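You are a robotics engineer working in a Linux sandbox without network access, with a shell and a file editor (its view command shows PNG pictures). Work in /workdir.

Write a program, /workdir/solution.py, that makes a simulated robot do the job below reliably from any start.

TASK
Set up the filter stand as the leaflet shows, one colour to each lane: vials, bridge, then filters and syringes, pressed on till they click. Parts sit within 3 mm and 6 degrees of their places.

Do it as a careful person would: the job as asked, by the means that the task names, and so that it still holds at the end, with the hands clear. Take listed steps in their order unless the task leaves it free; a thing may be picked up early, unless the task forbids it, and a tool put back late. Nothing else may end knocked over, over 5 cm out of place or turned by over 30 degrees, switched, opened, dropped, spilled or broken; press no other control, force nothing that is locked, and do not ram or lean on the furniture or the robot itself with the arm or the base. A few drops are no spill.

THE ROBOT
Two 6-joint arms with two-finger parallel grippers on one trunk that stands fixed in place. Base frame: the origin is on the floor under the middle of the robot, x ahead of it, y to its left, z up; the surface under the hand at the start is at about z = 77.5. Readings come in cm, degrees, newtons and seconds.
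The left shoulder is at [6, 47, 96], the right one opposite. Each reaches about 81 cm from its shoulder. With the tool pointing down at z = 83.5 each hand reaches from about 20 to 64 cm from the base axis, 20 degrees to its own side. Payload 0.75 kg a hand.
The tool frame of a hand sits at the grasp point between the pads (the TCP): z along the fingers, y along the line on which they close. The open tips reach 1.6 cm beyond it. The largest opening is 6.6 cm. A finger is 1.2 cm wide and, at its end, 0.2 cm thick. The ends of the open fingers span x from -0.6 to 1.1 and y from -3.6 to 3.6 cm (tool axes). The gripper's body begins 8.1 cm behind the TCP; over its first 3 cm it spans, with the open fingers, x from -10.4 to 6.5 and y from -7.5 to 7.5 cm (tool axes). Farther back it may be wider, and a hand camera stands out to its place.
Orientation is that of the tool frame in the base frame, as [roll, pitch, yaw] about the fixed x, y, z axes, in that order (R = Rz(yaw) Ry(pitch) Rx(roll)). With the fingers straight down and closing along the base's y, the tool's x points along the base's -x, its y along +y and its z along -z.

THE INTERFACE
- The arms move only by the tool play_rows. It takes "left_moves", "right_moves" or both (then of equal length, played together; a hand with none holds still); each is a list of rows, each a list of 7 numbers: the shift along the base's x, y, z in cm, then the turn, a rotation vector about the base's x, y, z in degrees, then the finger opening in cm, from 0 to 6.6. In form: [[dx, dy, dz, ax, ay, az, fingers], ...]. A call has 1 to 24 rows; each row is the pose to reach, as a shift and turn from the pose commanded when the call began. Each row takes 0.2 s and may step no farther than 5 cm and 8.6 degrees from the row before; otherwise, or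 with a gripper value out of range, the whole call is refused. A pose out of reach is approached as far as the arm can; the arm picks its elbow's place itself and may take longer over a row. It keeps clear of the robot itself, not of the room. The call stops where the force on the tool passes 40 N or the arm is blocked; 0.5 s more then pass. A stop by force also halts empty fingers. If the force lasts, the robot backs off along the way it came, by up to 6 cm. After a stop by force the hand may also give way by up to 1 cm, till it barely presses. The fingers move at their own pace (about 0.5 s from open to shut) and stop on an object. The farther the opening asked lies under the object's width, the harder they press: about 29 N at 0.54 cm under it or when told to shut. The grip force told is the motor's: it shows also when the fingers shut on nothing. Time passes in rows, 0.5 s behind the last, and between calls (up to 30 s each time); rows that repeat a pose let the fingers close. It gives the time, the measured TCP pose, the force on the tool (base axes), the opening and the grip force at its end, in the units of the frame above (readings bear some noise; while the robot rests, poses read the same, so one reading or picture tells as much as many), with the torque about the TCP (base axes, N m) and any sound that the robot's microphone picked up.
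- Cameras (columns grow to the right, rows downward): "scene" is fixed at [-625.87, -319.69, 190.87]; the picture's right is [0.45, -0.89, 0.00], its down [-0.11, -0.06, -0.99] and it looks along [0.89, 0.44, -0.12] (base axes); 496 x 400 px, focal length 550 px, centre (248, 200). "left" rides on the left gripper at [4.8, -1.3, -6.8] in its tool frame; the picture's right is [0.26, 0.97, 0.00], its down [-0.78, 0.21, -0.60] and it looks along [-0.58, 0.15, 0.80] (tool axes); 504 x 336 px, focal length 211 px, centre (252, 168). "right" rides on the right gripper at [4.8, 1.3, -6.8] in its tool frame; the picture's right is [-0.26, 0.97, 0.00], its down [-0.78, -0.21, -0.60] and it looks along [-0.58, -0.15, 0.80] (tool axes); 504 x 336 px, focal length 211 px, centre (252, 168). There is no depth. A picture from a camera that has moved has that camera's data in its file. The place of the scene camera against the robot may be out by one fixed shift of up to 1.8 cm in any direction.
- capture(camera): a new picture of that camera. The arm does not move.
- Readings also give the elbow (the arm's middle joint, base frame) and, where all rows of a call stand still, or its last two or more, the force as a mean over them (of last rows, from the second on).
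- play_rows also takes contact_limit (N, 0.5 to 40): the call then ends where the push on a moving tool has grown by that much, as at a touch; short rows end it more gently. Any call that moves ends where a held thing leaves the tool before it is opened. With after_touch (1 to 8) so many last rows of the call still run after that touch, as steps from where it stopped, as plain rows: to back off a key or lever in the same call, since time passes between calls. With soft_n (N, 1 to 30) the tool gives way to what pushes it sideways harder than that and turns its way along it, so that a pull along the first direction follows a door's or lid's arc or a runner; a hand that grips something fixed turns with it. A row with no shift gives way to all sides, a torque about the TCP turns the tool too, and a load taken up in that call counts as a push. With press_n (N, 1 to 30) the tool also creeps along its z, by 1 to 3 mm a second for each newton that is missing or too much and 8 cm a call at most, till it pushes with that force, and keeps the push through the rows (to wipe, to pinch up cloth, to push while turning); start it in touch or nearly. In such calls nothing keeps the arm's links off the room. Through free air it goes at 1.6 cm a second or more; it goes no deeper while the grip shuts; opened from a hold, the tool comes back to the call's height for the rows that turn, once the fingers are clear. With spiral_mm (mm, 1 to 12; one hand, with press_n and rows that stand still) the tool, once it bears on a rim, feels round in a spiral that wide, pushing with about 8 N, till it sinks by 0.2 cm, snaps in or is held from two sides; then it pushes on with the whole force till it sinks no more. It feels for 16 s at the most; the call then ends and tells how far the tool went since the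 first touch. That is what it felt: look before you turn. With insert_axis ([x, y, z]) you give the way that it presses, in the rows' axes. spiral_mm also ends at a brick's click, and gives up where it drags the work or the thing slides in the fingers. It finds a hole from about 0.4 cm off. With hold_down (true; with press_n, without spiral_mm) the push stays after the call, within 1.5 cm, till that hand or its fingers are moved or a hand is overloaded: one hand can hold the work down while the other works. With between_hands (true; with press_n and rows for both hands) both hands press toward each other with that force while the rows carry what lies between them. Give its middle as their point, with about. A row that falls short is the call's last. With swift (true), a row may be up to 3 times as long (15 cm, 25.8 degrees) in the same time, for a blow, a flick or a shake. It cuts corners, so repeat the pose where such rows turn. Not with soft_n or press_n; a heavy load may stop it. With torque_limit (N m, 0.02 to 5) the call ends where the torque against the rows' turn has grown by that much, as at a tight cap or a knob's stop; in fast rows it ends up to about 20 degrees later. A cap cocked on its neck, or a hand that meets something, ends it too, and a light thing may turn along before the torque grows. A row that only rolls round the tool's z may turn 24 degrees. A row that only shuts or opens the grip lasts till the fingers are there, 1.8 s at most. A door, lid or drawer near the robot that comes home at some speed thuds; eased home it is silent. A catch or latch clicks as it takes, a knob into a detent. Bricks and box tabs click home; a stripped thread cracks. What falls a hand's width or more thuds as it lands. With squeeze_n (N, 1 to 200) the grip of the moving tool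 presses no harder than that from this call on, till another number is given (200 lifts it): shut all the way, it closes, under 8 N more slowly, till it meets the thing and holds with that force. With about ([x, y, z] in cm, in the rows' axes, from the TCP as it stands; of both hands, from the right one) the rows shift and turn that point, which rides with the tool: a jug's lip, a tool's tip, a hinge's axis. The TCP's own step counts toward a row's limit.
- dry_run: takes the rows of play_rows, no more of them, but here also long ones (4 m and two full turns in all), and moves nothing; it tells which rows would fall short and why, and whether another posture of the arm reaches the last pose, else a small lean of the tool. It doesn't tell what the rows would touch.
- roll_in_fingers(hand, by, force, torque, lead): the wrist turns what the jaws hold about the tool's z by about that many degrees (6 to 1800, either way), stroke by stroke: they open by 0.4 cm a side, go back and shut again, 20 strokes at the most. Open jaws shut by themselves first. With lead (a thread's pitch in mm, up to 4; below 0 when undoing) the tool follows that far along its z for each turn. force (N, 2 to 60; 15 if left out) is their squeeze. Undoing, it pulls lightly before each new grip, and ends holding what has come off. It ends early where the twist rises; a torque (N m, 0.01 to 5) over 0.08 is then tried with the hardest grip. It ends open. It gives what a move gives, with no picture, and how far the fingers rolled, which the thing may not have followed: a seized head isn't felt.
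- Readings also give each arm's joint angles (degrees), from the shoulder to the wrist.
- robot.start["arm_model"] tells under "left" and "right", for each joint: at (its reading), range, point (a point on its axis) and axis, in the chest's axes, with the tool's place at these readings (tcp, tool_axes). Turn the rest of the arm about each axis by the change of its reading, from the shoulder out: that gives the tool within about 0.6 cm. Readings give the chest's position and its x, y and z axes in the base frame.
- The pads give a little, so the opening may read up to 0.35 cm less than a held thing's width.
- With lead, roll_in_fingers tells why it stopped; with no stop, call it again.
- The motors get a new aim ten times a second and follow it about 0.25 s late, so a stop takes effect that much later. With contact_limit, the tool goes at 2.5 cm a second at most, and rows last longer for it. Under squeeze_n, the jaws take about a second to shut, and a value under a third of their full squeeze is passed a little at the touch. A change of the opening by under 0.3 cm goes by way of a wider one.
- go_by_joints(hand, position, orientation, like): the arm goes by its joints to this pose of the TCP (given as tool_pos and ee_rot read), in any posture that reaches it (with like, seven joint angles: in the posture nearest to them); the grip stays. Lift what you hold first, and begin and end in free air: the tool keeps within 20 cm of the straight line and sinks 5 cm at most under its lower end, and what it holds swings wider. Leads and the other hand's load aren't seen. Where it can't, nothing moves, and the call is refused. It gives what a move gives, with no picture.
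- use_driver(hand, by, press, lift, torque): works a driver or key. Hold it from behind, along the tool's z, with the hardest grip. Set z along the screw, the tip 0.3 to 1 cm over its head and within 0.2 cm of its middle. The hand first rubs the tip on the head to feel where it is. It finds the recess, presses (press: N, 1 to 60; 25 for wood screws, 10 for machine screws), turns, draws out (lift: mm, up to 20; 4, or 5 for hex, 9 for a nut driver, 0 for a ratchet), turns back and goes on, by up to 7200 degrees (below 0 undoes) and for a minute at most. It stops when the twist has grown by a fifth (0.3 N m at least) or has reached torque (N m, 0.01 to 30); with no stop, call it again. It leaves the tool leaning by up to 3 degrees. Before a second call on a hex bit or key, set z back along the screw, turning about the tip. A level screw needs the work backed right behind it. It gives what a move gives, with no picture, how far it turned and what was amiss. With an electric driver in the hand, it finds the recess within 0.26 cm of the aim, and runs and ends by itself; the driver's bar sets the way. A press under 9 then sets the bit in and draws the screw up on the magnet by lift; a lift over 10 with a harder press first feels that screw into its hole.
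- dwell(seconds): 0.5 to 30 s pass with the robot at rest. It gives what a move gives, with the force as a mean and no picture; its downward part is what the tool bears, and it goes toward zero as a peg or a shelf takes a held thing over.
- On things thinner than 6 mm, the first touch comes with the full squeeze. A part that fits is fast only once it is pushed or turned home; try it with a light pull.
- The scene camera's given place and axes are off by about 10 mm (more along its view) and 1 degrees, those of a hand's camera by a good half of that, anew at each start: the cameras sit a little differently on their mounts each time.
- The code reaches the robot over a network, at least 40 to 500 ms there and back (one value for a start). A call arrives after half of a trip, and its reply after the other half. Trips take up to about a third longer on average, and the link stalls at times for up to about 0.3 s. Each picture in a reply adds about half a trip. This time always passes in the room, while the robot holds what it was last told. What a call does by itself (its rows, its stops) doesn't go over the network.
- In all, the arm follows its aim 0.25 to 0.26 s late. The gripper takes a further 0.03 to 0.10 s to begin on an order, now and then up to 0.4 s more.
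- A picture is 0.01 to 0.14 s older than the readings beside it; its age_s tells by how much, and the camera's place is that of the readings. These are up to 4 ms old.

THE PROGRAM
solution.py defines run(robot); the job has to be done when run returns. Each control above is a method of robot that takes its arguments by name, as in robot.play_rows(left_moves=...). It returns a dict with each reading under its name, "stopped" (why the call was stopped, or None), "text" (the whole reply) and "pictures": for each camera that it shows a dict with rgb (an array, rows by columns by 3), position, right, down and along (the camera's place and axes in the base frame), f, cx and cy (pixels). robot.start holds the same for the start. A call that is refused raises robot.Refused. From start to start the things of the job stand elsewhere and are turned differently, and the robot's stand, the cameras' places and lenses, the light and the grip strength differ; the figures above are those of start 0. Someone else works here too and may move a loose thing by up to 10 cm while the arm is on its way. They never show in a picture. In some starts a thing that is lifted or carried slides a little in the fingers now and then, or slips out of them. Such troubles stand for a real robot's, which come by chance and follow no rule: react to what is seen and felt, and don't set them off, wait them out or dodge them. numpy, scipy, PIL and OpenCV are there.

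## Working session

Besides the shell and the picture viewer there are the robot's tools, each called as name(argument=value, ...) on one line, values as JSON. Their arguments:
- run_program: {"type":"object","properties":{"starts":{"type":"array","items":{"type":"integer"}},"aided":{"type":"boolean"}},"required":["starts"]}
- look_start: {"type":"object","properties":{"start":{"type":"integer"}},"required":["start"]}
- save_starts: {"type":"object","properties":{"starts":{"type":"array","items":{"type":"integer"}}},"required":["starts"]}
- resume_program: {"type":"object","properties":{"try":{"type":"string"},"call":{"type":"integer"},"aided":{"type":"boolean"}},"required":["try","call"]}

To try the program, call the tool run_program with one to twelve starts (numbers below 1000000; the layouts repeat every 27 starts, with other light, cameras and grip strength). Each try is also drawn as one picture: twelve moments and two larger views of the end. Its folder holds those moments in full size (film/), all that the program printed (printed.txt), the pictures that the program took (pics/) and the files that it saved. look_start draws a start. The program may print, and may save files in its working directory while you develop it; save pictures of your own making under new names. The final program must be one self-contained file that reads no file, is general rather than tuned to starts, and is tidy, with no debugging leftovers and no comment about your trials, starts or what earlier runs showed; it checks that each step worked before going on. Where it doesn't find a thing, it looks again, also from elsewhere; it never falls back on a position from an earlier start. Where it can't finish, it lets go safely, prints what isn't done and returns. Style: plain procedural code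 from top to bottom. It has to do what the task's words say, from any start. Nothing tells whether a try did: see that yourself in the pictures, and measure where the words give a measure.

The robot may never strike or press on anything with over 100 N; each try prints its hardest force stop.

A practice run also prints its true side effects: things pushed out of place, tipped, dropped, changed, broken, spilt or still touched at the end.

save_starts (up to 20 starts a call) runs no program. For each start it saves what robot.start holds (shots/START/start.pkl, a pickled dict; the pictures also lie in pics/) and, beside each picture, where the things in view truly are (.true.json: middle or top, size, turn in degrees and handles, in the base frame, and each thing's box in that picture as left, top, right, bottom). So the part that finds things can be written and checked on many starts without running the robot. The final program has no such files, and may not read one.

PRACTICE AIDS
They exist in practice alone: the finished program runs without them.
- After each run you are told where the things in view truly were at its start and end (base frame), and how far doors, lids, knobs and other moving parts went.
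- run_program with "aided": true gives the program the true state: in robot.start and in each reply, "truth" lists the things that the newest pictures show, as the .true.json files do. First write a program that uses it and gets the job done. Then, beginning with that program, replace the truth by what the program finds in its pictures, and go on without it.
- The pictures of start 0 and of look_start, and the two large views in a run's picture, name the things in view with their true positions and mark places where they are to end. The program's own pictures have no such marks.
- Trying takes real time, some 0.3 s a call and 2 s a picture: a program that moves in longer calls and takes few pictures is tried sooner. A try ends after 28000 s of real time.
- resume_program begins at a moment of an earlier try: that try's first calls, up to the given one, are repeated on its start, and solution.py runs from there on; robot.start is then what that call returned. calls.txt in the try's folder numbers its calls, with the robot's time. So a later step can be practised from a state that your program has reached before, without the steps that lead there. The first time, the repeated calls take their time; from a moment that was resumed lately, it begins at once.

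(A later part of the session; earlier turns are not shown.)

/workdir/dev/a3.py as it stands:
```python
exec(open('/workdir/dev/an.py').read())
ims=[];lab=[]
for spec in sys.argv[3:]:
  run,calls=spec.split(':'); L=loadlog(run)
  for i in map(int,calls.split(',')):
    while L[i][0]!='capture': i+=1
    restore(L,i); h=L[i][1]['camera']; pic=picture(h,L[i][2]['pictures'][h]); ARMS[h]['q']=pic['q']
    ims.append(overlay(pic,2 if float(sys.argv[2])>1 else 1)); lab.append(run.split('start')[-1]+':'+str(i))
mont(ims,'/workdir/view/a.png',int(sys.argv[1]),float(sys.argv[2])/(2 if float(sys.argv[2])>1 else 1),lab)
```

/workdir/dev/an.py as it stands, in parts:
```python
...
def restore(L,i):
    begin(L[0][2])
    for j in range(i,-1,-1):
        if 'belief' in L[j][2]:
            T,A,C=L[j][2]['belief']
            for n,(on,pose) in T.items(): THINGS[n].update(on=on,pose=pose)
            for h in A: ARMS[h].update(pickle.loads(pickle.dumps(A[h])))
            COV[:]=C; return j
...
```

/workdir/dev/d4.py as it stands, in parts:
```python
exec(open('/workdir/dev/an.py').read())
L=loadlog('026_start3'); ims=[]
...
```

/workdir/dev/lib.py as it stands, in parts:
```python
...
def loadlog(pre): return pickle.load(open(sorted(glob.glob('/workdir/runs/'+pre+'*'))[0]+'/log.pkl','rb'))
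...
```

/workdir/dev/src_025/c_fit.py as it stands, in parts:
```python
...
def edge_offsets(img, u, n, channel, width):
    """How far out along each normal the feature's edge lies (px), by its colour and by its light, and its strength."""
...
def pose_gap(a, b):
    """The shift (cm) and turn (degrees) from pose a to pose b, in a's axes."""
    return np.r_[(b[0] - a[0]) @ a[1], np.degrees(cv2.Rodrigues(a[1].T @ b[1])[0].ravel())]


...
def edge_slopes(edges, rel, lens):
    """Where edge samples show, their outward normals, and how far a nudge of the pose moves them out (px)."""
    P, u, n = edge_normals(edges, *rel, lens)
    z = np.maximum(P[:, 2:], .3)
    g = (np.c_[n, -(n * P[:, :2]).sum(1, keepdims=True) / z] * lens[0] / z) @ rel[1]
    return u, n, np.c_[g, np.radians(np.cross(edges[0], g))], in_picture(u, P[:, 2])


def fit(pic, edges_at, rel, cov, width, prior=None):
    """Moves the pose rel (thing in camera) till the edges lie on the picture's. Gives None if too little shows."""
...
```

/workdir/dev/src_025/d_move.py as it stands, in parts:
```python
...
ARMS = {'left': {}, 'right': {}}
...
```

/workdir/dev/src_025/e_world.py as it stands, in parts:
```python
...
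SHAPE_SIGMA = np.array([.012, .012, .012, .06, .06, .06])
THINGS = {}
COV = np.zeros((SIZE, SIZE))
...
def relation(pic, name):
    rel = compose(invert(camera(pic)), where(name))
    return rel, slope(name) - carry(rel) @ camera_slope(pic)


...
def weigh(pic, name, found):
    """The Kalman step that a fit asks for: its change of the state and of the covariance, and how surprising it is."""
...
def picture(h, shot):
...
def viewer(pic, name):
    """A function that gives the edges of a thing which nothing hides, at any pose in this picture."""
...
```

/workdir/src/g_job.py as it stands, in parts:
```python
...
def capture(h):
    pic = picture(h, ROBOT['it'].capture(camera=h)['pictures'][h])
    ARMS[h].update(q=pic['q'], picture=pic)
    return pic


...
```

run_program(starts=[109,112,114,115,116,118,119,121,122,127,131,134], aided=true)

```text
start 109: the program ran to its end; ended at 2299 s after 1448 calls; force stops 0; side effects: fs syringe red on the floor; fs syringe green on the floor; log monitor was pushed out of place; picture: runs/027_start109/film.png
truly, at the start (base frame, cm): filter stand middle [52.9, -1.4, 82.5], turned -89.0 degrees; port bridge middle [40.9, -3.4, 79.3], turned 91.0 degrees; collecting vial middle [65.3, -8.8, 80.3], turned 138.0 degrees; collecting vial middle [37.9, 39.5, 80.3], turned 170.0 degrees; collecting vial middle [63.8, 10.1, 80.3], turned -159.0 degrees; collecting vial middle [34.5, 2.4, 80.3], turned 142.0 degrees; disc filter middle [42.2, -28.1, 79.9], turned -109.0 degrees; sample syringe middle [53.7, -37.3, 84.4], turned -117.0 degrees; disc filter middle [38.9, -38.0, 79.9], turned -109.0 degrees; sample syringe middle [56.1, -32.6, 84.4], turned -117.0 degrees; disc filter middle [43.8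, -23.2, 79.9], turned -109.0 degrees; sample syringe middle [60.8, -23.4, 84.4], turned -117.0 degrees; disc filter middle [40.5, -33.0, 79.9], turned -109.0 degrees; sample syringe middle [58.5, -28.0, 84.4], turned -117.0 degrees; filter block middle [41.4, -30.6, 78.5], turned -109.0 degrees; vial tray middle [49.0, 27.0, 78.1], turned -90.0 degrees
truly, at the end (base frame, cm): filter stand middle [52.9, -1.4, 82.5], turned -89.0 degrees; port bridge middle [53.0, -1.4, 86.4], turned -89.0 degrees; collecting vial middle [52.8, 6.1, 81.0], turned 149.0 degrees; collecting vial middle [52.9, 1.1, 81.0], turned 7.0 degrees; collecting vial middle [53.0, -3.9, 81.0], turned -115.0 degrees; collecting vial middle [53.1, -8.9, 81.0], turned 169.0 degrees; disc filter middle [52.8, 6.1, 88.9], turned 7.0 degrees; disc filter middle [52.9, 1.1, 88.9], turned -168.0 degrees; sample syringe middle [46.6, -30.0, 78.6], turned 162.0 degrees; disc filter middle [53.0, -3.9, 88.9], turned 23.0 degrees; disc filter middle [53.1, -8.9, 88.9], turned -17.0 degrees; sample syringe middle [47.6, -32.4, 79.6], turned -59.0 degrees; filter block middle [41.3, -30.6, 78.5], turned -109.0 degrees; vial tray middle [49.0, 27.0, 78.1], turned -90.0 degrees
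Not fitted: red syringe, yellow syringe, green syringe, blue syringe
calls 1449 cpu 143 heard ['snap', 'snap', 'snap', 'snap', 'thud, thud, thud, thud', 'thud, thud, thud', 'thud']

start 112: the program ran to its end; ended at 1661 s after 979 calls; force stops 0; side effects: none; picture: runs/027_start112/film.png
truly, at the start (base frame, cm): filter stand middle [51.0, 7.9, 82.5], turned 101.0 degrees; port bridge middle [37.7, -0.4, 79.3], turned 92.0 degrees; collecting vial middle [69.6, 35.4, 80.3], turned -106.0 degrees; disc filter middle [45.5, -23.6, 79.9], turned -79.0 degrees; sample syringe middle [64.2, -36.2, 84.4], turned -72.0 degrees; disc filter middle [47.4, -33.8, 79.9], turned -79.0 degrees; sample syringe middle [62.6, -31.2, 84.4], turned -72.0 degrees; disc filter middle [44.5, -18.5, 79.9], turned -79.0 degrees; sample syringe middle [59.4, -21.4, 84.4], turned -72.0 degrees; disc filter middle [46.5, -28.7, 79.9], turned -79.0 degrees; sample syringe middle [61.0, -26.3, 84.4], turned -72.0 degrees; filter block middle [46.0, -26.1, 78.5], turned -79.0 degrees; syringe block middle [61.8, -28.8, 79.9], turned -72.0 degrees
truly, at the end (base frame, cm): filter stand middle [51.0, 7.9, 82.5], turned 101.0 degrees; port bridge middle [51.0, 7.9, 86.4], turned 101.0 degrees; collecting vial middle [52.3, 0.5, 81.0], turned 51.0 degrees; collecting vial middle [51.4, 5.4, 81.0], turned -112.0 degrees; collecting vial middle [49.5, 15.2, 81.0], turned -33.0 degrees; disc filter middle [52.4, 0.5, 88.9], turned 10.0 degrees; sample syringe middle [52.4, 0.5, 95.7], turned 49.0 degrees; disc filter middle [51.5, 5.4, 88.9], turned 34.0 degrees; sample syringe middle [51.5, 5.4, 95.7], turned 10.0 degrees; disc filter middle [54.4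, -19.5, 83.1], turned 45.0 degrees; sample syringe middle [59.1, -24.4, 83.2], turned 44.0 degrees; disc filter middle [52.9, -35.4, 79.1], turned -102.0 degrees; sample syringe middle [56.6, -30.6, 82.2], turned -154.0 degrees; filter block middle [45.9, -26.2, 78.5], turned -79.0 degrees; vial tray middle [54.0, 32.0, 78.1], turned -90.0 degrees
Not fitted: green syringe, blue syringe
calls 980 cpu 80 heard ['snap', 'snap', 'snap', 'snap', 'snap, pop', 'snap, pop', 'snap', 'snap']

start 114: the program ran to its end; ended at 1215 s after 693 calls; force stops 0; side effects: none; picture: runs/027_start114/film.png
truly, at the start (base frame, cm): filter stand middle [58.2, 19.0, 82.5], turned -111.0 degrees; port bridge middle [43.0, 16.8, 79.3], turned -94.0 degrees; collecting vial middle [33.0, 16.4, 80.3], turned -30.0 degrees; collecting vial middle [30.5, 46.9, 80.3], turned 57.0 degrees; collecting vial middle [41.8, 45.9, 80.3], turned 58.0 degrees; disc filter middle [36.2, -7.2, 79.9], turned -71.0 degrees; sample syringe middle [60.0, -19.5, 84.4], turned -62.0 degrees; disc filter middle [39.6, -17.0, 79.9], turned -71.0 degrees; sample syringe middle [57.6, -14.9, 84.4], turned -62.0 degrees; disc filter middle [34.6, -2.3, 79.9], turned -71.0 degrees; sample syringe middle [52.6, -5.7, 84.4], turned -62.0 degrees; disc filter middle [37.9, -12.1, 79.9], turned -71.0 degrees; sample syringe middle [55.1, -10.3, 84.4], turned -62.0 degrees; filter block middle [37.1, -9.6, 78.5], turned -71.0 degrees; syringe block middle [56.3, -12.6, 79.9], turned -62.0 degrees; monitor middle [54.4, -46.6, 95.5], turned -102.0 degrees
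truly, at the end (base frame, cm): filter stand middle [58.2, 19.0, 82.5], turned -111.0 degrees; port bridge middle [58.1, 19.0, 86.4], turned -111.0 degrees; sample syringe middle [60.0, -19.4, 84.4], turned -61.0 degrees; sample syringe middle [57.5, -14.9, 84.4], turned -62.0 degrees; sample syringe middle [52.6, -5.5, 84.4], turned -48.0 degrees; disc filter middle [45.7, -16.2, 79.1], turned -161.0 degrees; sample syringe middle [50.1, -12.0, 82.2], turned -66.0 degrees; monitor middle [54.4, -46.6, 95.5], turned -102.0 degrees; filter block middle [37.1, -9.5, 78.5], turned -71.0 degrees
Not fitted: red syringe, yellow syringe, green syringe, blue syringe
calls 694 cpu 126 heard ['snap', 'snap', 'snap', 'snap', 'snap, pop']

start 115: the program ran to its end; ended at 1015 s after 594 calls; force stops 0; side effects: none; picture: runs/027_start115/film.png
truly, at the start (base frame, cm): filter stand middle [55.0, 3.0, 82.5], turned 128.0 degrees; port bridge middle [39.7, -0.5, 79.3], turned -90.0 degrees; collecting vial middle [57.9, 30.6, 80.7], turned -50.0 degrees; collecting vial middle [32.6, 13.0, 80.3], turned -165.0 degrees; collecting vial middle [31.7, 21.6, 80.3], turned -139.0 degrees; collecting vial middle [40.1, 32.7, 80.3], turned 46.0 degrees; disc filter middle [39.3, -27.7, 79.9], turned -72.0 degrees; sample syringe middle [71.7, -35.6, 84.4], turned -64.0 degrees; disc filter middle [42.5, -37.6, 79.9], turned -72.0 degrees; sample syringe middle [69.4, -30.9, 84.4], turned -64.0 degrees; disc filter middle [37.7, -22.8, 79.9], turned -72.0 degrees; sample syringe middle [65.0, -21.5, 84.4], turned -64.0 degrees; disc filter middle [40.9, -32.7, 79.9], turned -72.0 degrees; sample syringe middle [67.2, -26.2, 84.4], turned -64.0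 degrees; filter block middle [40.1, -30.2, 78.5], turned -72.0 degrees; vial tray middle [54.3, 27.6, 78.1], turned -109.0 degrees
truly, at the end (base frame, cm): filter stand middle [55.0, 3.0, 82.5], turned 128.0 degrees; port bridge middle [54.9, 3.0, 86.4], turned 128.0 degrees; collecting vial middle [59.5, -2.9, 81.0], turned 1.0 degrees; collecting vial middle [56.4, 1.0, 81.0], turned -31.0 degrees; collecting vial middle [53.5, 4.9, 81.0], turned -6.0 degrees; collecting vial middle [50.4, 8.9, 81.0], turned 136.0 degrees; disc filter middle [59.5, -3.0, 88.9], turned -172.0 degrees; sample syringe middle [59.5, -3.0, 95.7], turned 20.0 degrees; disc filter middle [56.4, 1.0, 88.9], turned 75.0 degrees; sample syringe middle [56.4, 1.0, 95.7], turned 20.0 degrees; disc filter middle [53.4, 5.0, 88.9], turned -172.0 degrees; sample syringe middle [53.4, 5.0, 95.7], turned 3.0 degrees; disc filter middle [50.3, 8.9, 88.9], turned 92.0 degrees; sample syringe middle [61.9, -20.5, 86.1], turned -99.0 degrees; filter block middle [40.0, -30.3, 78.5], turned -72.0 degrees
Not fitted: blue syringe
calls 595 cpu 55 heard ['snap', 'snap', 'snap', 'snap', 'snap', 'snap', 'snap']

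start 116: the program ran to its end; ended at 2137 s after 1312 calls; force stops 0; side effects: none; picture: runs/027_start116/film.png
truly, at the start (base frame, cm): filter stand middle [50.7, -8.7, 82.5], turned -94.0 degrees; port bridge middle [28.9, -12.5, 79.3], turned 108.0 degrees; disc filter middle [42.5, -38.5, 79.9], turned -101.0 degrees; sample syringe middle [61.3, -47.6, 84.4], turned -74.0 degrees; disc filter middle [40.4, -48.7, 79.9], turned -101.0 degrees; sample syringe middle [59.8, -42.6, 84.4], turned -74.0 degrees; disc filter middle [43.5, -33.4, 79.9], turned -101.0 degrees; sample syringe middle [56.9, -32.6, 84.4], turned -74.0 degrees; disc filter middle [41.4, -43.6, 79.9], turned -101.0 degrees; sample syringe middle [58.4, -37.6, 84.4], turned -74.0 degrees; filter block middle [41.9, -41.1, 78.5], turned -101.0 degrees; vial tray middle [44.0, 17.0, 78.1], turned -90.0 degrees; syringe block middle [59.1, -40.1, 79.9], turned -74.0 degrees
truly, at the end (base frame, cm): filter stand middle [50.7, -8.7, 82.5], turned -94.0 degrees; port bridge middle [50.7, -8.8, 86.4], turned -94.0 degrees; collecting vial middle [51.3, -1.3, 81.0], turned 173.0 degrees; collecting vial middle [50.9, -6.2, 81.0], turned 35.0 degrees; collecting vial middle [50.5, -11.2, 81.0], turned 114.0 degrees; collecting vial middle [50.1, -16.1, 81.0], turned 46.0 degrees; disc filter middle [51.3, -1.3, 88.9], turned 176.0 degrees; sample syringe middle [61.1, -47.4, 84.4], turned -72.0 degrees; disc filter middle [50.9, -6.3, 88.9], turned 15.0 degrees; disc filter middle [50.5, -11.3, 88.9], turned 15.0 degrees; sample syringe middle [32.4, -42.8, 78.6], turned 100.0 degrees; disc filter middle [50.1, -16.3, 89.0], turned -14.0 degrees; filter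 block middle [42.0, -41.1, 78.5], turned -101.0 degrees; vial tray middle [44.0, 17.0, 78.1], turned -90.0 degrees
Not fitted: red syringe, yellow syringe, green syringe, blue syringe
calls 1313 cpu 189 heard ['snap', 'snap', 'snap', 'snap', 'thud', 'pop']

start 118: the program ran to its end; ended at 4525 s after 2406 calls; force stops 0; side effects: none; picture: runs/027_start118/film.png
truly, at the start (base frame, cm): filter stand middle [45.9, 26.4, 82.5], turned -93.0 degrees; port bridge middle [32.2, 15.9, 79.3], turned 92.0 degrees; collecting vial middle [29.0, 54.8, 80.3], turned 176.0 degrees; collecting vial middle [58.3, 29.8, 80.3], turned -114.0 degrees; collecting vial middle [55.6, 44.9, 80.3], turned 108.0 degrees; collecting vial middle [49.2, 64.0, 80.3], turned 57.0 degrees; disc filter middle [41.8, -3.1, 79.9], turned -102.0 degrees; disc filter middle [42.9, 2.0, 79.9], turned -102.0 degrees; monitor middle [49.4, -41.7, 95.5], turned -102.0 degrees; vial tray middle [44.0, 52.0, 78.1], turned -90.0 degrees; filter block middle [41.3, -5.7, 78.5], turned -102.0 degrees
truly, at the end (base frame, cm): filter stand middle [45.9, 26.4, 82.5], turned -93.0 degrees; port bridge middle [45.8, 26.5, 86.4], turned -93.0 degrees; sample syringe middle [91.6, -29.6, 78.6], turned -48.0 degrees; sample syringe middle [34.8, -43.9, 79.2], turned 40.0 degrees; sample syringe middle [52.5, -5.4, 84.4], turned -68.0 degrees; sample syringe middle [15.5, 5.7, 10.7], turned -175.0 degrees; monitor middle [49.4, -41.7, 95.5], turned -102.0 degrees; vial tray middle [44.0, 52.0, 78.1], turned -90.0 degrees; filter block middle [41.3, -5.6, 78.5], turned -102.0 degrees
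Not fitted: red syringe, yellow syringe, green syringe, blue syringe
calls 2406 cpu 263 heard ['snap', 'snap', 'snap', 'snap', 'thud, thud', 'thud', 'thud, thud']

start 119: the program ran to its end; ended at 1692 s after 1068 calls; force stops 0; side effects: none; picture: runs/027_start119/film.png
truly, at the start (base frame, cm): filter stand middle [55.3, -6.9, 82.5], turned -10.0 degrees; port bridge middle [31.9, -11.6, 79.3], turned 71.0 degrees; collecting vial middle [50.8, 7.7, 80.3], turned -132.0 degrees; collecting vial middle [61.2, 29.7, 80.3], turned -40.0 degrees; collecting vial middle [36.3, 18.7, 80.3], turned 20.0 degrees; collecting vial middle [45.2, 10.7, 80.3], turned -150.0 degrees; disc filter middle [46.0, -27.1, 79.9], turned -89.0 degrees; sample syringe middle [60.3, -38.2, 84.4], turned -110.0 degrees; disc filter middle [46.1, -37.5, 79.9], turned -89.0 degrees; sample syringe middle [62.0, -33.3, 84.4], turned -110.0 degrees; disc filter middle [45.9, -21.9, 79.9], turned -89.0 degrees; sample syringe middle [65.5, -23.5, 84.4], turned -110.0 degrees; disc filter middle [46.1, -32.3, 79.9], turned -89.0 degrees; sample syringe middle [63.8, -28.4, 84.4], turned -110.0 degrees; filter block middle [46.0, -29.7, 78.5], turned -89.0 degrees; syringe block middle [62.9, -30.8, 79.9], turned -110.0 degrees
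truly, at the end (base frame, cm): filter stand middle [55.3, -6.9, 82.5], turned -10.0 degrees; port bridge middle [55.3, -6.9, 86.4], turned -10.0 degrees; collecting vial middle [47.8, -5.5, 81.0], turned -38.0 degrees; collecting vial middle [52.8, -6.4, 81.0], turned 1.0 degrees; collecting vial middle [57.8, -7.3, 81.0], turned 14.0 degrees; collecting vial middle [62.6, -8.3, 81.0], turned 179.0 degrees; disc filter middle [47.9, -5.6, 88.9], turned 176.0 degrees; sample syringe middle [47.9, -5.6, 95.7], turned -27.0 degrees; disc filter middle [57.8, -7.4, 88.9], turned 177.0 degrees; sample syringe middle [57.8, -7.4, 95.7], turned -28.0 degrees; disc filter middle [62.7, -8.3, 88.9], turned -15.0 degrees; sample syringe middle [62.7, -8.3, 95.7], turned 4.0 degrees; filter block middle [46.1, -29.7, 78.5], turned -89.0 degrees; vial tray middle [49.0, 27.0, 78.1], turned -90.0 degrees
Not fitted: yellow syringe
calls 1069 cpu 103 heard ['snap', 'snap', 'snap', 'snap', 'snap', 'snap, pop', 'snap', 'snap']

start 121: the program ran to its end; ended at 949 s after 610 calls; force stops 0; side effects: none; picture: runs/027_start121/film.png
truly, at the start (base frame, cm): filter stand middle [51.4, 1.8, 82.5], turned 97.0 degrees; port bridge middle [38.2, -12.5, 79.3], turned 79.0 degrees; collecting vial middle [39.7, 12.9, 80.3], turned -41.0 degrees; collecting vial middle [49.6, 31.4, 80.3], turned 148.0 degrees; collecting vial middle [54.8, 18.6, 80.3], turned 82.0 degrees; collecting vial middle [63.2, 33.4, 80.7], turned 64.0 degrees; disc filter middle [49.1, -24.6, 79.9], turned -95.0 degrees; sample syringe middle [61.1, -31.5, 84.4], turned -120.0 degrees; disc filter middle [48.3, -34.9, 79.9], turned -95.0 degrees; sample syringe middle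 [63.8, -27.0, 84.4], turned -120.0 degrees; disc filter middle [49.6, -19.4, 79.9], turned -95.0 degrees; sample syringe middle [69.0, -18.0, 84.4], turned -120.0 degrees; disc filter middle [48.7, -29.8, 79.9], turned -95.0 degrees; sample syringe middle [66.4, -22.5, 84.4], turned -120.0 degrees; filter block middle [48.9, -27.2, 78.5], turned -95.0 degrees; syringe block middle [65.1, -24.8, 79.9], turned -120.0 degrees
truly, at the end (base frame, cm): filter stand middle [51.4, 1.8, 82.5], turned 97.0 degrees; port bridge middle [51.4, 1.8, 86.4], turned 97.0 degrees; collecting vial middle [52.3, -5.6, 81.0], turned -5.0 degrees; collecting vial middle [51.7, -0.7, 81.0], turned -10.0 degrees; collecting vial middle [51.1, 4.3, 81.0], turned 59.0 degrees; collecting vial middle [50.4, 9.2, 81.0], turned -4.0 degrees; disc filter middle [52.3, -5.7, 88.9], turned 174.0 degrees; sample syringe middle [52.3, -5.7, 95.7], turned -91.0 degrees; disc filter middle [51.7, -0.7, 88.9], turned 22.0 degrees; sample syringe middle [51.7, -0.7, 95.7], turned -98.0 degrees; disc filter middle [51.1, 4.2, 88.9], turned -154.0 degrees; sample syringe middle [55.1, -21.3, 78.6], turned 5.0 degrees; disc filter middle [50.5, 9.2, 88.9], turned 6.0 degrees; sample syringe middle [50.5, 9.2, 95.7], turned -62.0 degrees; filter block middle [48.8, -27.2, 78.5], turned -95.0 degrees
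Not fitted: green syringe
calls 611 cpu 58 heard ['snap', 'snap', 'snap', 'snap', 'snap', 'snap', 'snap']

start 122: the program ran to its end; ended at 962 s after 549 calls; force stops 0; side effects: none; picture: runs/027_start122/film.png
truly, at the start (base frame, cm): filter stand middle [56.0, -0.2, 82.5], turned -82.0 degrees; port bridge middle [34.2, -3.1, 79.3], turned -110.0 degrees; collecting vial middle [40.0, 17.1, 80.3], turned -27.0 degrees; collecting vial middle [39.6, 34.7, 80.3], turned 49.0 degrees; collecting vial middle [46.2, 18.6, 80.3], turned 80.0 degrees; disc filter middle [34.5, -26.7, 79.9], turned -107.0 degrees; sample syringe middle [54.5, -37.3, 84.4], turned -97.0 degrees; disc filter middle [31.5, -36.6, 79.9], turned -107.0 degrees; sample syringe middle [55.1, -32.1, 84.4], turned -97.0 degrees; disc filter middle [35.9, -21.7, 79.9], turned -107.0 degrees; sample syringe middle [56.3, -21.8, 84.4], turned -97.0 degrees; disc filter middle [33.0, -31.7, 79.9], turned -107.0 degrees; sample syringe middle [55.7, -27.0, 84.4], turned -97.0 degrees; filter block middle [33.7, -29.2, 78.5], turned -107.0 degrees; vial tray middle [55.1, 25.2, 78.1], turned -91.0 degrees; syringe block middle [55.5, -29.5, 79.9], turned -97.0 degrees
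truly, at the end (base frame, cm): filter stand middle [56.0, -0.3, 82.5], turned -82.0 degrees; port bridge middle [55.9, -0.3, 86.4], turned -82.0 degrees; collecting vial middle [54.9, 7.1, 81.0], turned 177.0 degrees; collecting vial middle [55.6, 2.3, 81.0], turned 127.0 degrees; collecting vial middle [56.3, -2.7, 81.0], turned 106.0 degrees; collecting vial middle [57.1, -7.7, 81.0], turned 43.0 degrees; disc filter middle [54.8, 7.1, 88.9], turned 168.0 degrees; disc filter middle [55.6, 2.2, 88.9], turned 25.0 degrees; disc filter middle [56.3, -2.8, 88.9], turned -160.0 degrees; sample syringe middle [56.3, -21.8, 84.4], turned -97.0 degrees; disc filter middle [57.0, -7.7, 88.9], turned -8.0 degrees; filter block middle [33.7, -29.2, 78.5], turned -106.0 degrees; syringe block middle [55.5, -29.5, 79.9], turned -97.0 degrees
Not fitted: red syringe, yellow syringe, green syringe, blue syringe
calls 550 cpu 206 heard ['snap', 'snap', 'snap', 'snap']

start 127: the program ran to its end; ended at 760 s after 400 calls; force stops 0; side effects: none; picture: runs/027_start127/film.png
truly, at the start (base frame, cm): filter stand middle [52.4, -5.6, 82.5], turned 97.0 degrees; port bridge middle [40.2, -3.9, 79.3], turned 78.0 degrees; collecting vial middle [65.0, 1.7, 80.3], turned -98.0 degrees; collecting vial middle [35.3, 12.3, 80.3], turned -163.0 degrees; collecting vial middle [37.3, 18.2, 80.3], turned 40.0 degrees; collecting vial middle [61.0, 13.3, 80.3], turned -93.0 degrees; disc filter middle [42.1, -36.2, 79.9], turned -97.0 degrees; sample syringe middle [54.5, -43.7, 84.4], turned -121.0 degrees; disc filter middle [40.8, -46.5, 79.9], turned -97.0 degrees; sample syringe middle [57.2, -39.2, 84.4], turned -121.0 degrees; disc filter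 middle [42.8, -31.0, 79.9], turned -97.0 degrees; disc filter middle [41.4, -41.3, 79.9], turned -97.0 degrees; sample syringe middle [59.8, -34.8, 84.4], turned -121.0 degrees; filter block middle [41.8, -38.8, 78.5], turned -97.0 degrees; vial tray middle [49.0, 22.0, 78.1], turned -90.0 degrees; monitor middle [54.4, -71.6, 95.5], turned -102.0 degrees
truly, at the end (base frame, cm): filter stand middle [52.4, -5.6, 82.5], turned 97.0 degrees; port bridge middle [52.4, -5.6, 86.4], turned 97.0 degrees; collecting vial middle [53.3, -13.0, 81.0], turned 27.0 degrees; collecting vial middle [52.7, -8.1, 81.0], turned 147.0 degrees; collecting vial middle [52.2, -3.1, 81.0], turned -106.0 degrees; collecting vial middle [51.6, 1.8, 81.0], turned -127.0 degrees; disc filter middle [53.3, -13.1, 88.9], turned 172.0 degrees; sample syringe middle [53.3, -13.1, 95.7], turned 4.0 degrees; disc filter middle [52.7, -8.1, 88.9], turned 92.0 degrees; disc filter middle [52.1, -3.1, 88.9], turned 4.0 degrees; filter block middle [41.9, -38.7, 78.5], turned -97.0 degrees; vial tray middle [49.0, 22.0, 78.1], turned -90.0 degrees
Not fitted: yellow syringe, green syringe, blue syringe
calls 401 cpu 168 heard ['snap', 'snap', 'snap', 'snap', 'snap']

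start 131: the program ran to its end; ended at 662 s after 393 calls; force stops 0; side effects: log monitor was pushed out of place; picture: runs/027_start131/film.png
truly, at the start (base frame, cm): filter stand middle [47.8, -1.9, 82.5], turned -93.0 degrees; port bridge middle [31.7, -2.7, 79.3], turned -90.0 degrees; collecting vial middle [56.5, 5.5, 80.3], turned 93.0 degrees; collecting vial middle [24.8, 10.5, 80.3], turned 43.0 degrees; collecting vial middle [31.3, 23.9, 80.3], turned 116.0 degrees; collecting vial middle [26.1, 33.5, 80.3], turned -126.0 degrees; sample syringe middle [55.1, -41.2, 84.4], turned -61.0 degrees; disc filter middle [32.2, -42.5, 79.9], turned -73.0 degrees; sample syringe middle [52.6, -36.6, 84.4], turned -61.0 degrees; sample syringe middle [47.5, -27.6, 84.4], turned -61.0 degrees; disc filter middle [30.7, -37.5, 79.9], turned -73.0 degrees; sample syringe middle [50.0, -32.1, 84.4], turned -61.0 degrees; filter block middle [29.9, -35.0, 78.5], turned -73.0 degrees; syringe block middle [51.3, -34.4, 79.9], turned -61.0 degrees; vial tray middle [44.0, 22.0, 78.1], turned -90.0 degrees; monitor middle [49.4, -71.6, 95.5], turned -102.0 degrees
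truly, at the end (base frame, cm): filter stand middle [47.8, -1.9, 82.5], turned -93.0 degrees; port bridge middle [47.7, -1.9, 86.4], turned -93.0 degrees; collecting vial middle [48.2, 5.6, 81.0], turned 20.0 degrees; collecting vial middle [48.0, 0.6, 81.0], turned 25.0 degrees; collecting vial middle [47.7, -4.4, 81.0], turned -6.0 degrees; collecting vial middle [47.4, -9.4, 81.0], turned 112.0 degrees; disc filter middle [48.1, 5.6, 88.9], turned 14.0 degrees; sample syringe middle [48.1, 5.6, 95.7], turned -86.0 degrees; sample syringe middle [47.9, 0.6, 95.7], turned -118.0 degrees; disc filter middle [47.6, -4.4, 88.9], turned -162.0 degrees; sample syringe middle [47.6, -4.4, 95.7], turned 34.0 degrees; disc filter middle [47.3, -9.4, 88.9], turned -2.0 degrees; sample syringe middle [47.3, -9.4, 95.7], turned 98.0 degrees; filter block middle [30.0, -35.0, 78.5], turned -73.0 degrees; vial tray middle [44.0, 22.0, 78.1], turned -90.0 degrees; syringe block middle [51.3, -34.4, 79.9], turned -61.0 degrees
The filter stand is set up.
calls 394 cpu 43 heard ['snap', 'snap', 'snap', 'snap', 'snap', 'snap', 'snap', 'snap']

start 134: the program ran to its end; ended at 1701 s after 940 calls; force stops 0; side effects: fs syringe green on the floor; picture: runs/027_start134/film.png
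truly, at the start (base frame, cm): filter stand middle [59.0, 16.2, 82.5], turned 170.0 degrees; port bridge middle [37.8, 27.1, 79.3], turned -98.0 degrees; collecting vial middle [28.5, 42.5, 80.3], turned 147.0 degrees; collecting vial middle [48.4, 30.7, 80.3], turned -61.0 degrees; collecting vial middle [50.8, 40.1, 80.3], turned 97.0 degrees; collecting vial middle [30.8, 54.6, 80.3], turned 10.0 degrees; disc filter middle [44.5, -3.3, 79.9], turned -96.0 degrees; sample syringe middle [53.3, -13.3, 84.4], turned -91.0 degrees; disc filter middle [43.5, -13.6, 79.9], turned -96.0 degrees; sample syringe middle [53.3, -8.1, 84.4], turned -91.0 degrees; disc filter middle [45.1, 1.9, 79.9], turned -96.0 degrees; sample syringe middle [53.5, 2.3, 84.4], turned -91.0 degrees; disc filter middle [44.0, -8.4, 79.9], turned -96.0 degrees; sample syringe middle [53.4, -2.9, 84.4], turned -91.0 degrees; filter block middle [44.3, -5.8, 78.5], turned -96.0 degrees; syringe block middle [53.4, -5.5, 79.9], turned -91.0 degrees
truly, at the end (base frame, cm): filter stand middle [59.0, 16.2, 82.5], turned 170.0 degrees; port bridge middle [59.0, 16.2, 86.4], turned 170.0 degrees; collecting vial middle [66.5, 15.0, 81.0], turned 57.0 degrees; collecting vial middle [61.4, 15.8, 81.0], turned 149.0 degrees; collecting vial middle [56.6, 16.7, 81.0], turned 111.0 degrees; collecting vial middle [51.6, 17.5, 81.0], turned -128.0 degrees; disc filter middle [66.4, 14.9, 88.9], turned -81.0 degrees; sample syringe middle [66.4, 14.9, 95.7], turned -149.0 degrees; disc filter middle [61.5, 15.8, 88.9], turned -17.0 degrees; sample syringe middle [61.5, 15.8, 95.7], turned -157.0 degrees; disc filter middle [56.6, 16.6, 88.9], turned -66.0 degrees; sample syringe middle [20.8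, 16.2, 4.0], turned 164.0 degrees; disc filter middle [51.6, 17.5, 88.9], turned -58.0 degrees; sample syringe middle [51.6, 17.5, 95.7], turned -37.0 degrees; monitor middle [49.4, -41.6, 95.5], turned -102.0 degrees; filter block middle [44.2, -5.8, 78.5], turned -96.0 degrees
Not fitted: green syringe
calls 941 cpu 103 heard ['snap', 'snap', 'snap', 'snap', 'snap', 'snap', 'snap', 'thud', 'thud']
```

```bash
cd /workdir && for s in 121 115 134; do echo "=== $s"; awk '/syringe/{f=1} f' runs/027_start$s/trace.txt | grep -v "plan_route\|best_order" | cut -c1-150 | grep -v "^ *[0-9]* *\(take\|fit_part\|snap_in\|deliver\) [lr].*[a-z0-9]$" | head -75; done
```

```text
=== 121
336   look right red syringe -> rs ys gs bs
338   look right red syringe -> rs ys gs bs sb
344  take -> True
346   look right stand -> rf yf rs! gs bs sb
348   look right red syringe -> rs gs bs sb
349    lower right red syringe 1.27
357    !! play_rows None snap 
357    lower -> True
357   snap_in -> True
359   look right red syringe -> rf yf gf rs ys gs bs sb
360  fit_part -> True
360 deliver -> None
360 deliver blue syringe
361   look right blue syringe -> ys gs bs sb
363   look right blue syringe -> ys gs bs sb
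368  take -> True
370   look right stand -> yf gf bf bs
372   look right blue syringe -> bs
373    lower right blue syringe 1.27
381    !! play_rows None snap 
381    lower -> True
381   snap_in -> True
383   look right blue syringe -> yf gf bf bs
384  fit_part -> True
384 deliver -> None
384 deliver green syringe
386   look right green syringe -> ys gs sb
388   look right green syringe -> ys gs sb
393  take -> True
395   look right stand -> rf yf gf bf rs gs! bs
397   look right green syringe -> yf gf gs! bs
399   look right stand -> rf yf gf bf rs gs! bs
401   look right green syringe -> yf gs! bs
403   look right stand -> b rf yf gf bf rs gs!
405   look right green syringe -> yf gf gs! bs
407   look right stand -> rf yf gf bf rs gs! bs
409   look right green syringe -> yf gf gs! bs
411   look right stand -> rf yf gf bf rs gs! bs
413   look right green syringe -> yf gs! bs
415   look right stand -> rf yf gf bf rs gs! bs
417   look right green syringe -> yf gs! bs
419   look right stand -> b rf yf gf bf rs gs!
421   look right green syringe -> yf gs! bs
422  fit_part -> False
422  put_away right green syringe
424    look right syringe block -> ys gs! sb
426    look right green syringe -> ys gs! sb
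428    look right syringe block -> ys gs! sb
430    look right green syringe -> ys gs! sb
432    look right syringe block -> ys gs! sb
434    look right green syringe -> ys gs! sb
436    look right syringe block -> ys gs! sb
438    look right green syringe -> ys gs! sb
440    look right syringe block -> ys gs! sb
442    look right green syringe -> ys gs! sb
444    look right syringe block -> ys gs! sb
446    look right green syringe -> ys gs! sb
448    look right syringe block -> ys gs! sb
450    look right green syringe -> ys gs! sb
451   fit_part -> False
453    look right syringe block -> ys gs! sb
455    look right green syringe -> ys gs! sb
457    look right syringe block -> ys gs! sb
459    look right green syringe -> ys gs! sb
461    look right syringe block -> ys gs! sb
463    look right green syringe -> ys gs! sb
465    look right syringe block -> ys gs! sb
467    look right green syringe -> ys gs! sb
469    look right syringe block -> ys gs! sb
471    look right green syringe -> ys gs! sb
473    look right syringe block -> ys gs! sb
475    look right green syringe -> ys gs! sb
477    look right syringe block -> ys gs! sb
479    look right green syringe -> ys gs! sb!
480   fit_part -> False
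=== 115
320 deliver green syringe
321   look right green syringe -> rs ys gs bs sb
323   look right green syringe -> gs bs sb
328  take -> True
330   look right stand -> b rf yf gf bf gs!
332   look right green syringe -> rf yf gf gs!
334   look right stand -> b rf yf gf bf gs!
336   look right green syringe -> rf yf gf gs
337    lower right green syringe 1.27
346    !! play_rows None snap 
346    lower -> True
346   snap_in -> True
348   look right green syringe -> b rf yf gf bf gs
349  fit_part -> True
349 deliver -> None
349 deliver blue syringe
350   look right blue syringe -> rs ys bs sb
352   look right blue syringe -> rs ys bs sb
357  take -> True
359   look right stand -> b rf yf gf bf gs! bs!
361   look right blue syringe -> rf yf gf gs bs!
363   look right stand -> b rv rf yf gf bf gs bs!
365   look right blue syringe -> b rf yf gf gs! bs!
367   look right stand -> b rv rf yf gf bf gs bs!
369   look right blue syringe -> b! rf yf gf gs! bs!
371   look right stand -> b rv rf yf gf bf gs bs!
373   look right blue syringe -> rf yf gf gs bs!
375   look right stand -> b rv! rf yf gf bf gs bs!
377   look right blue syringe -> rf yf gf gs! bs!
379   look right stand -> b rv rf yf gf bf gs bs!
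381   look right blue syringe -> rf yf gf gs! bs!
383   look right stand -> b rv rf yf gf bf gs bs!
385   look right blue syringe -> rf yf gf gs bs!
386  fit_part -> False
386  put_away right blue syringe
388    look right syringe block -> rs ys bs! sb
390    look right blue syringe -> rs ys bs! sb
392    look right syringe block -> rs ys bs! sb
394    look right blue syringe -> rs ys bs! sb
396    look right syringe block -> rs ys bs! sb
398    look right blue syringe -> rs ys bs! sb
400    look right syringe block -> rs ys bs! sb
402    look right blue syringe -> rs ys bs! sb
404    look right syringe block -> rs ys bs! sb
406    look right blue syringe -> rs ys bs! sb
408    look right syringe block -> rs ys bs! sb
410    look right blue syringe -> rs ys bs! sb
412    look right syringe block -> rs ys bs! sb
414    look right blue syringe -> rs ys bs! sb
415   fit_part -> False
416    look right syringe block -> rs ys bs! sb
418    look right blue syringe -> ys bs! sb
420    look right syringe block -> rs ys bs! sb
422    look right blue syringe -> ys bs! sb
424    look right syringe block -> rs ys bs! sb
426    look right blue syringe -> ys bs! sb
428    look right syringe block -> rs ys bs! sb
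430    look right blue syringe -> ys bs! sb
432    look right syringe block -> rs ys bs! sb
434    look right blue syringe -> ys bs! sb
436    look right syringe block -> rs ys bs! sb
438    look right blue syringe -> ys bs! sb
440    look right syringe block -> rs ys bs! sb
442    look right blue syringe -> ys bs! sb
443   fit_part -> False
444  put_away -> None
444 deliver -> None
444 search blue syringe
446  look left blue syringe -> 
448  look left blue syringe -> b gv bv yf gf bf
450  look left blue syringe -> bf!
452  look left blue syringe -> s b rv gv bv rf bf
454  look left blue syringe -> s b gv bv gf bf gs
456  look left blue syringe -> s b rv yv gv bv yf gf bf
458  look left blue syringe -> gf bf gs
=== 134
270 deliver green syringe
271   look left green syringe -> s b rv yv rf yf rs ys gs bs sb
273   look left green syringe -> s b! rv yv yf! rs ys gs bs sb
279  take -> True
280   look left stand -> s b gf gs! bs
282   look left green syringe -> s rf yf gf gs!
284   look left stand -> s b gf ys gs! bs
286   look left green syringe -> s rf yf gf gs!
288   look left stand -> s gf gs! bs
290   look left green syringe -> s rf yf gf gs!
292   look left stand -> s b gf gs bs
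294   look left green syringe -> s b! rf yf gf gs!
296   look left stand -> s b gf gs! bs
298   look left green syringe -> s rf yf gf gs!
300   look left stand -> s b gf gs! bs
302   look left green syringe -> s b rf yf gf gs!
304   look left stand -> s b gf gs! bs
306   look left green syringe -> s rf yf gf gs!
307  fit_part -> False
307  put_away left green syringe
308    look left syringe block -> s b rv rf! rs ys gs! bs sb
310    look left green syringe -> s b rv rf rs ys gs! bs sb
312    look left syringe block -> s b rv rf rs ys gs! bs sb
314    look left green syringe -> s b rv rf rs ys gs! bs sb
316    look left syringe block -> s b! rv rf! rs ys gs! bs sb
318    look left green syringe -> s b rv rf rs ys gs! bs sb
320    look left syringe block -> s b rv rf! rs ys gs! bs sb
322    look left green syringe -> s b rv rf rs ys gs! bs sb
324    look left syringe block -> s b rv rf! rs ys gs! bs sb
326    look left green syringe -> s b rv rf rs ys gs! bs sb
328    look left syringe block -> s b! rv rf! rs ys gs! bs sb
330    look left green syringe -> s b rv rf! rs ys gs! bs sb
332    look left syringe block -> s b rv rf! rs ys gs! bs sb
334    look left green syringe -> s b rv rf! rs ys gs! bs sb
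335   fit_part -> False
336  put_away -> None
336 deliver -> None
336 search green syringe
337  look left green syringe -> bv bf
339  look left green syringe -> s b yf gf bf fb
341  look left green syringe -> s b yv gv bv rf yf gf bf fb sb
343  look left green syringe -> s b rv yv gv bv rf yf gf bf rs ys bs! fb sb
345  look left green syringe -> s b rv yv gv bv rf yf gf bf rs ys bs fb sb
347  look left green syringe -> s b rv yv gv bv bs! sb!
349  look left green syringe -> bv gf bf
350 search -> True
350 deliver blue syringe
351   look left blue syringe -> s b rv yv rf yf rs ys gs bs sb
353   look left blue syringe -> s b! rv yv yf! rs ys gs bs sb
359  take -> True
360   look left stand -> b rf yf gf bf bs
362   look left blue syringe -> b rf yf gf bf bs
364   look left blue syringe -> b rf yf gf bf bs
365    lower left blue syringe 1.27
375    !! play_rows None snap 
375    lower -> True
375   snap_in -> True
377   look left blue syringe -> b rf yf gf bf bs
378  fit_part -> True
378 deliver -> None
381   look right red syringe -> rs ys
383   look right red syringe -> rs ys sb
388  take -> True
389   look right syringe block -> b! rv rf rs ys gs sb
391   look right red syringe -> rv rs ys gs sb
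393   look right red syringe -> b! rv rs ys gs sb
394   set_down right red syringe 3.0
394    lower right red syringe 0.35 -> True
403   set_down -> True
405   look right red syringe -> s rv rf! rs ys gs sb
406  fit_part -> True
406 deliver -> None
408   look left red syringe -> s b rv yv rf! yf rs ys gs sb
410   look left red syringe -> s b! rv yv yf! gf rs ys gs sb
415  take -> True
```

```bash
cd /workdir && python3 dev/a3.py 3 1.0 027_start121:395,397,372 027_start115:359,361,336 027_start134:280,282,292
```

```text
(no output)
```

View /workdir/view/a.png

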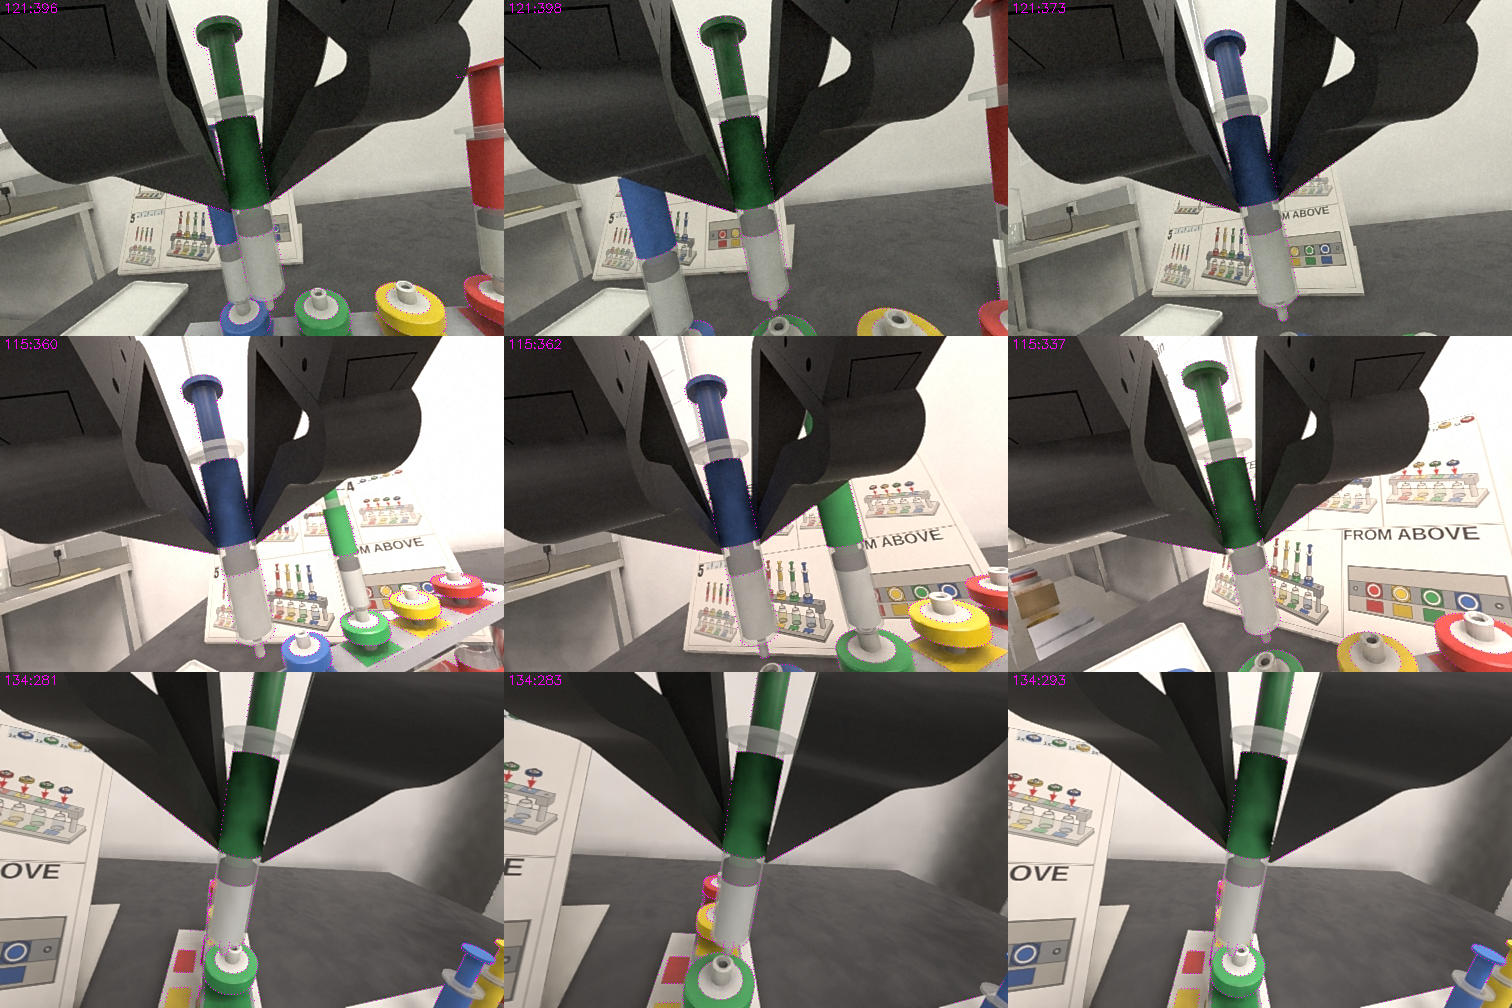

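```bash
cd /workdir && cat > dev/d5.py <<'EOF'
exec(open('/workdir/dev/an.py').read())
ims=[]
for run,i,name in [('121',396,'green syringe'),('121',373,'blue syringe'),('115',360,'blue syringe'),('115',337,'green syringe'),('134',281,'green syringe'),('134',293,'green syringe')]:
    L=loadlog('027_start'+run); restore(L,i); h=L[i][1]['camera']; pic=picture(h,L[i][2]['pictures'][h]); ARMS[h]['q']=pic['q']
    rel,H=relation(pic,name); cov=H@COV@H.T+np.diag(SHAPE_SIGMA**2); ea=viewer(pic,name)
    f=fit(pic,ea,rel,cov,8); print(run,i,{k:np.round(f[k],2) for k in('count','share','tinted','match')},pose_gap(rel,f['rel']),weigh(pic,name,f)[2],THINGS[name]['pose'][0])
    E=ea(f['rel']); u,n,J,seen=edge_slopes(E,f['rel'],pic['lens']); rough,off,st=edge_offsets(pic['img'],u,n,E[3],1.5)
    s=3; im=cv2.resize(cv2.cvtColor((255*(pic['img']/255.)**.7).astype(np.uint8),cv2.COLOR_RGB2BGR),None,fx=s,fy=s,interpolation=cv2.INTER_CUBIC)
    for p,r,k in zip(u,rough,st): cv2.circle(im,(int((p[0]+.5)*s),int((p[1]+.5)*s)),2,(255,0,255) if k<=4 else (0,0,255) if abs(r)>1 else (0,255,0),-1)
    ims.append(cv2.rotate(im,cv2.ROTATE_180)[:, int(np.clip((504-u[:,0].mean())*3-140,0,1200)):][:, :280])
cv2.imwrite('view/a.png',np.hstack(ims))
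EOF
python3 dev/d5.py
```

```text
121 396 {'count': np.int64(68), 'share': np.float64(0.46), 'tinted': np.int64(93), 'match': np.float64(0.34)} [ 0.04  0.07  0.03  0.72 -0.49  0.  ] 0.07060658805506777 [ 4.61 -0.01  4.02]
121 373 {'count': np.int64(89), 'share': np.float64(0.61), 'tinted': np.int64(90), 'match': np.float64(0.62)} [-0.    0.   -0.    0.01  0.01  0.  ] 0.016776610438036094 [5.03 0.01 3.32]
115 360 {'count': np.int64(59), 'share': np.float64(0.38), 'tinted': np.int64(97), 'match': np.float64(0.36)} [ 0.   -0.01  0.05  0.13 -0.06  0.  ] 0.06009525753511206 [ 5.01 -0.02  3.22]
115 337 {'count': np.int64(78), 'share': np.float64(0.52), 'tinted': np.int64(95), 'match': np.float64(0.48)} [-0.  0.  0. -0.  0. -0.] 0.0009040991592506985 [ 4.41 -0.12  3.91]
134 281 {'count': np.int64(60), 'share': np.float64(0.54), 'tinted': np.int64(56), 'match': np.float64(0.39)} [-0.03  0.01 -0.01 -0.05 -0.43  0.  ] 0.06954278859584843 [ 4.06 -0.01  4.5 ]
134 293 {'count': np.int64(70), 'share': np.float64(0.64), 'tinted': np.int64(54), 'match': np.float64(0.57)} [-0.01 -0.    0.   -0.05 -0.03  0.  ] 0.2108151366829601 [ 4.11 -0.01  4.52]
```

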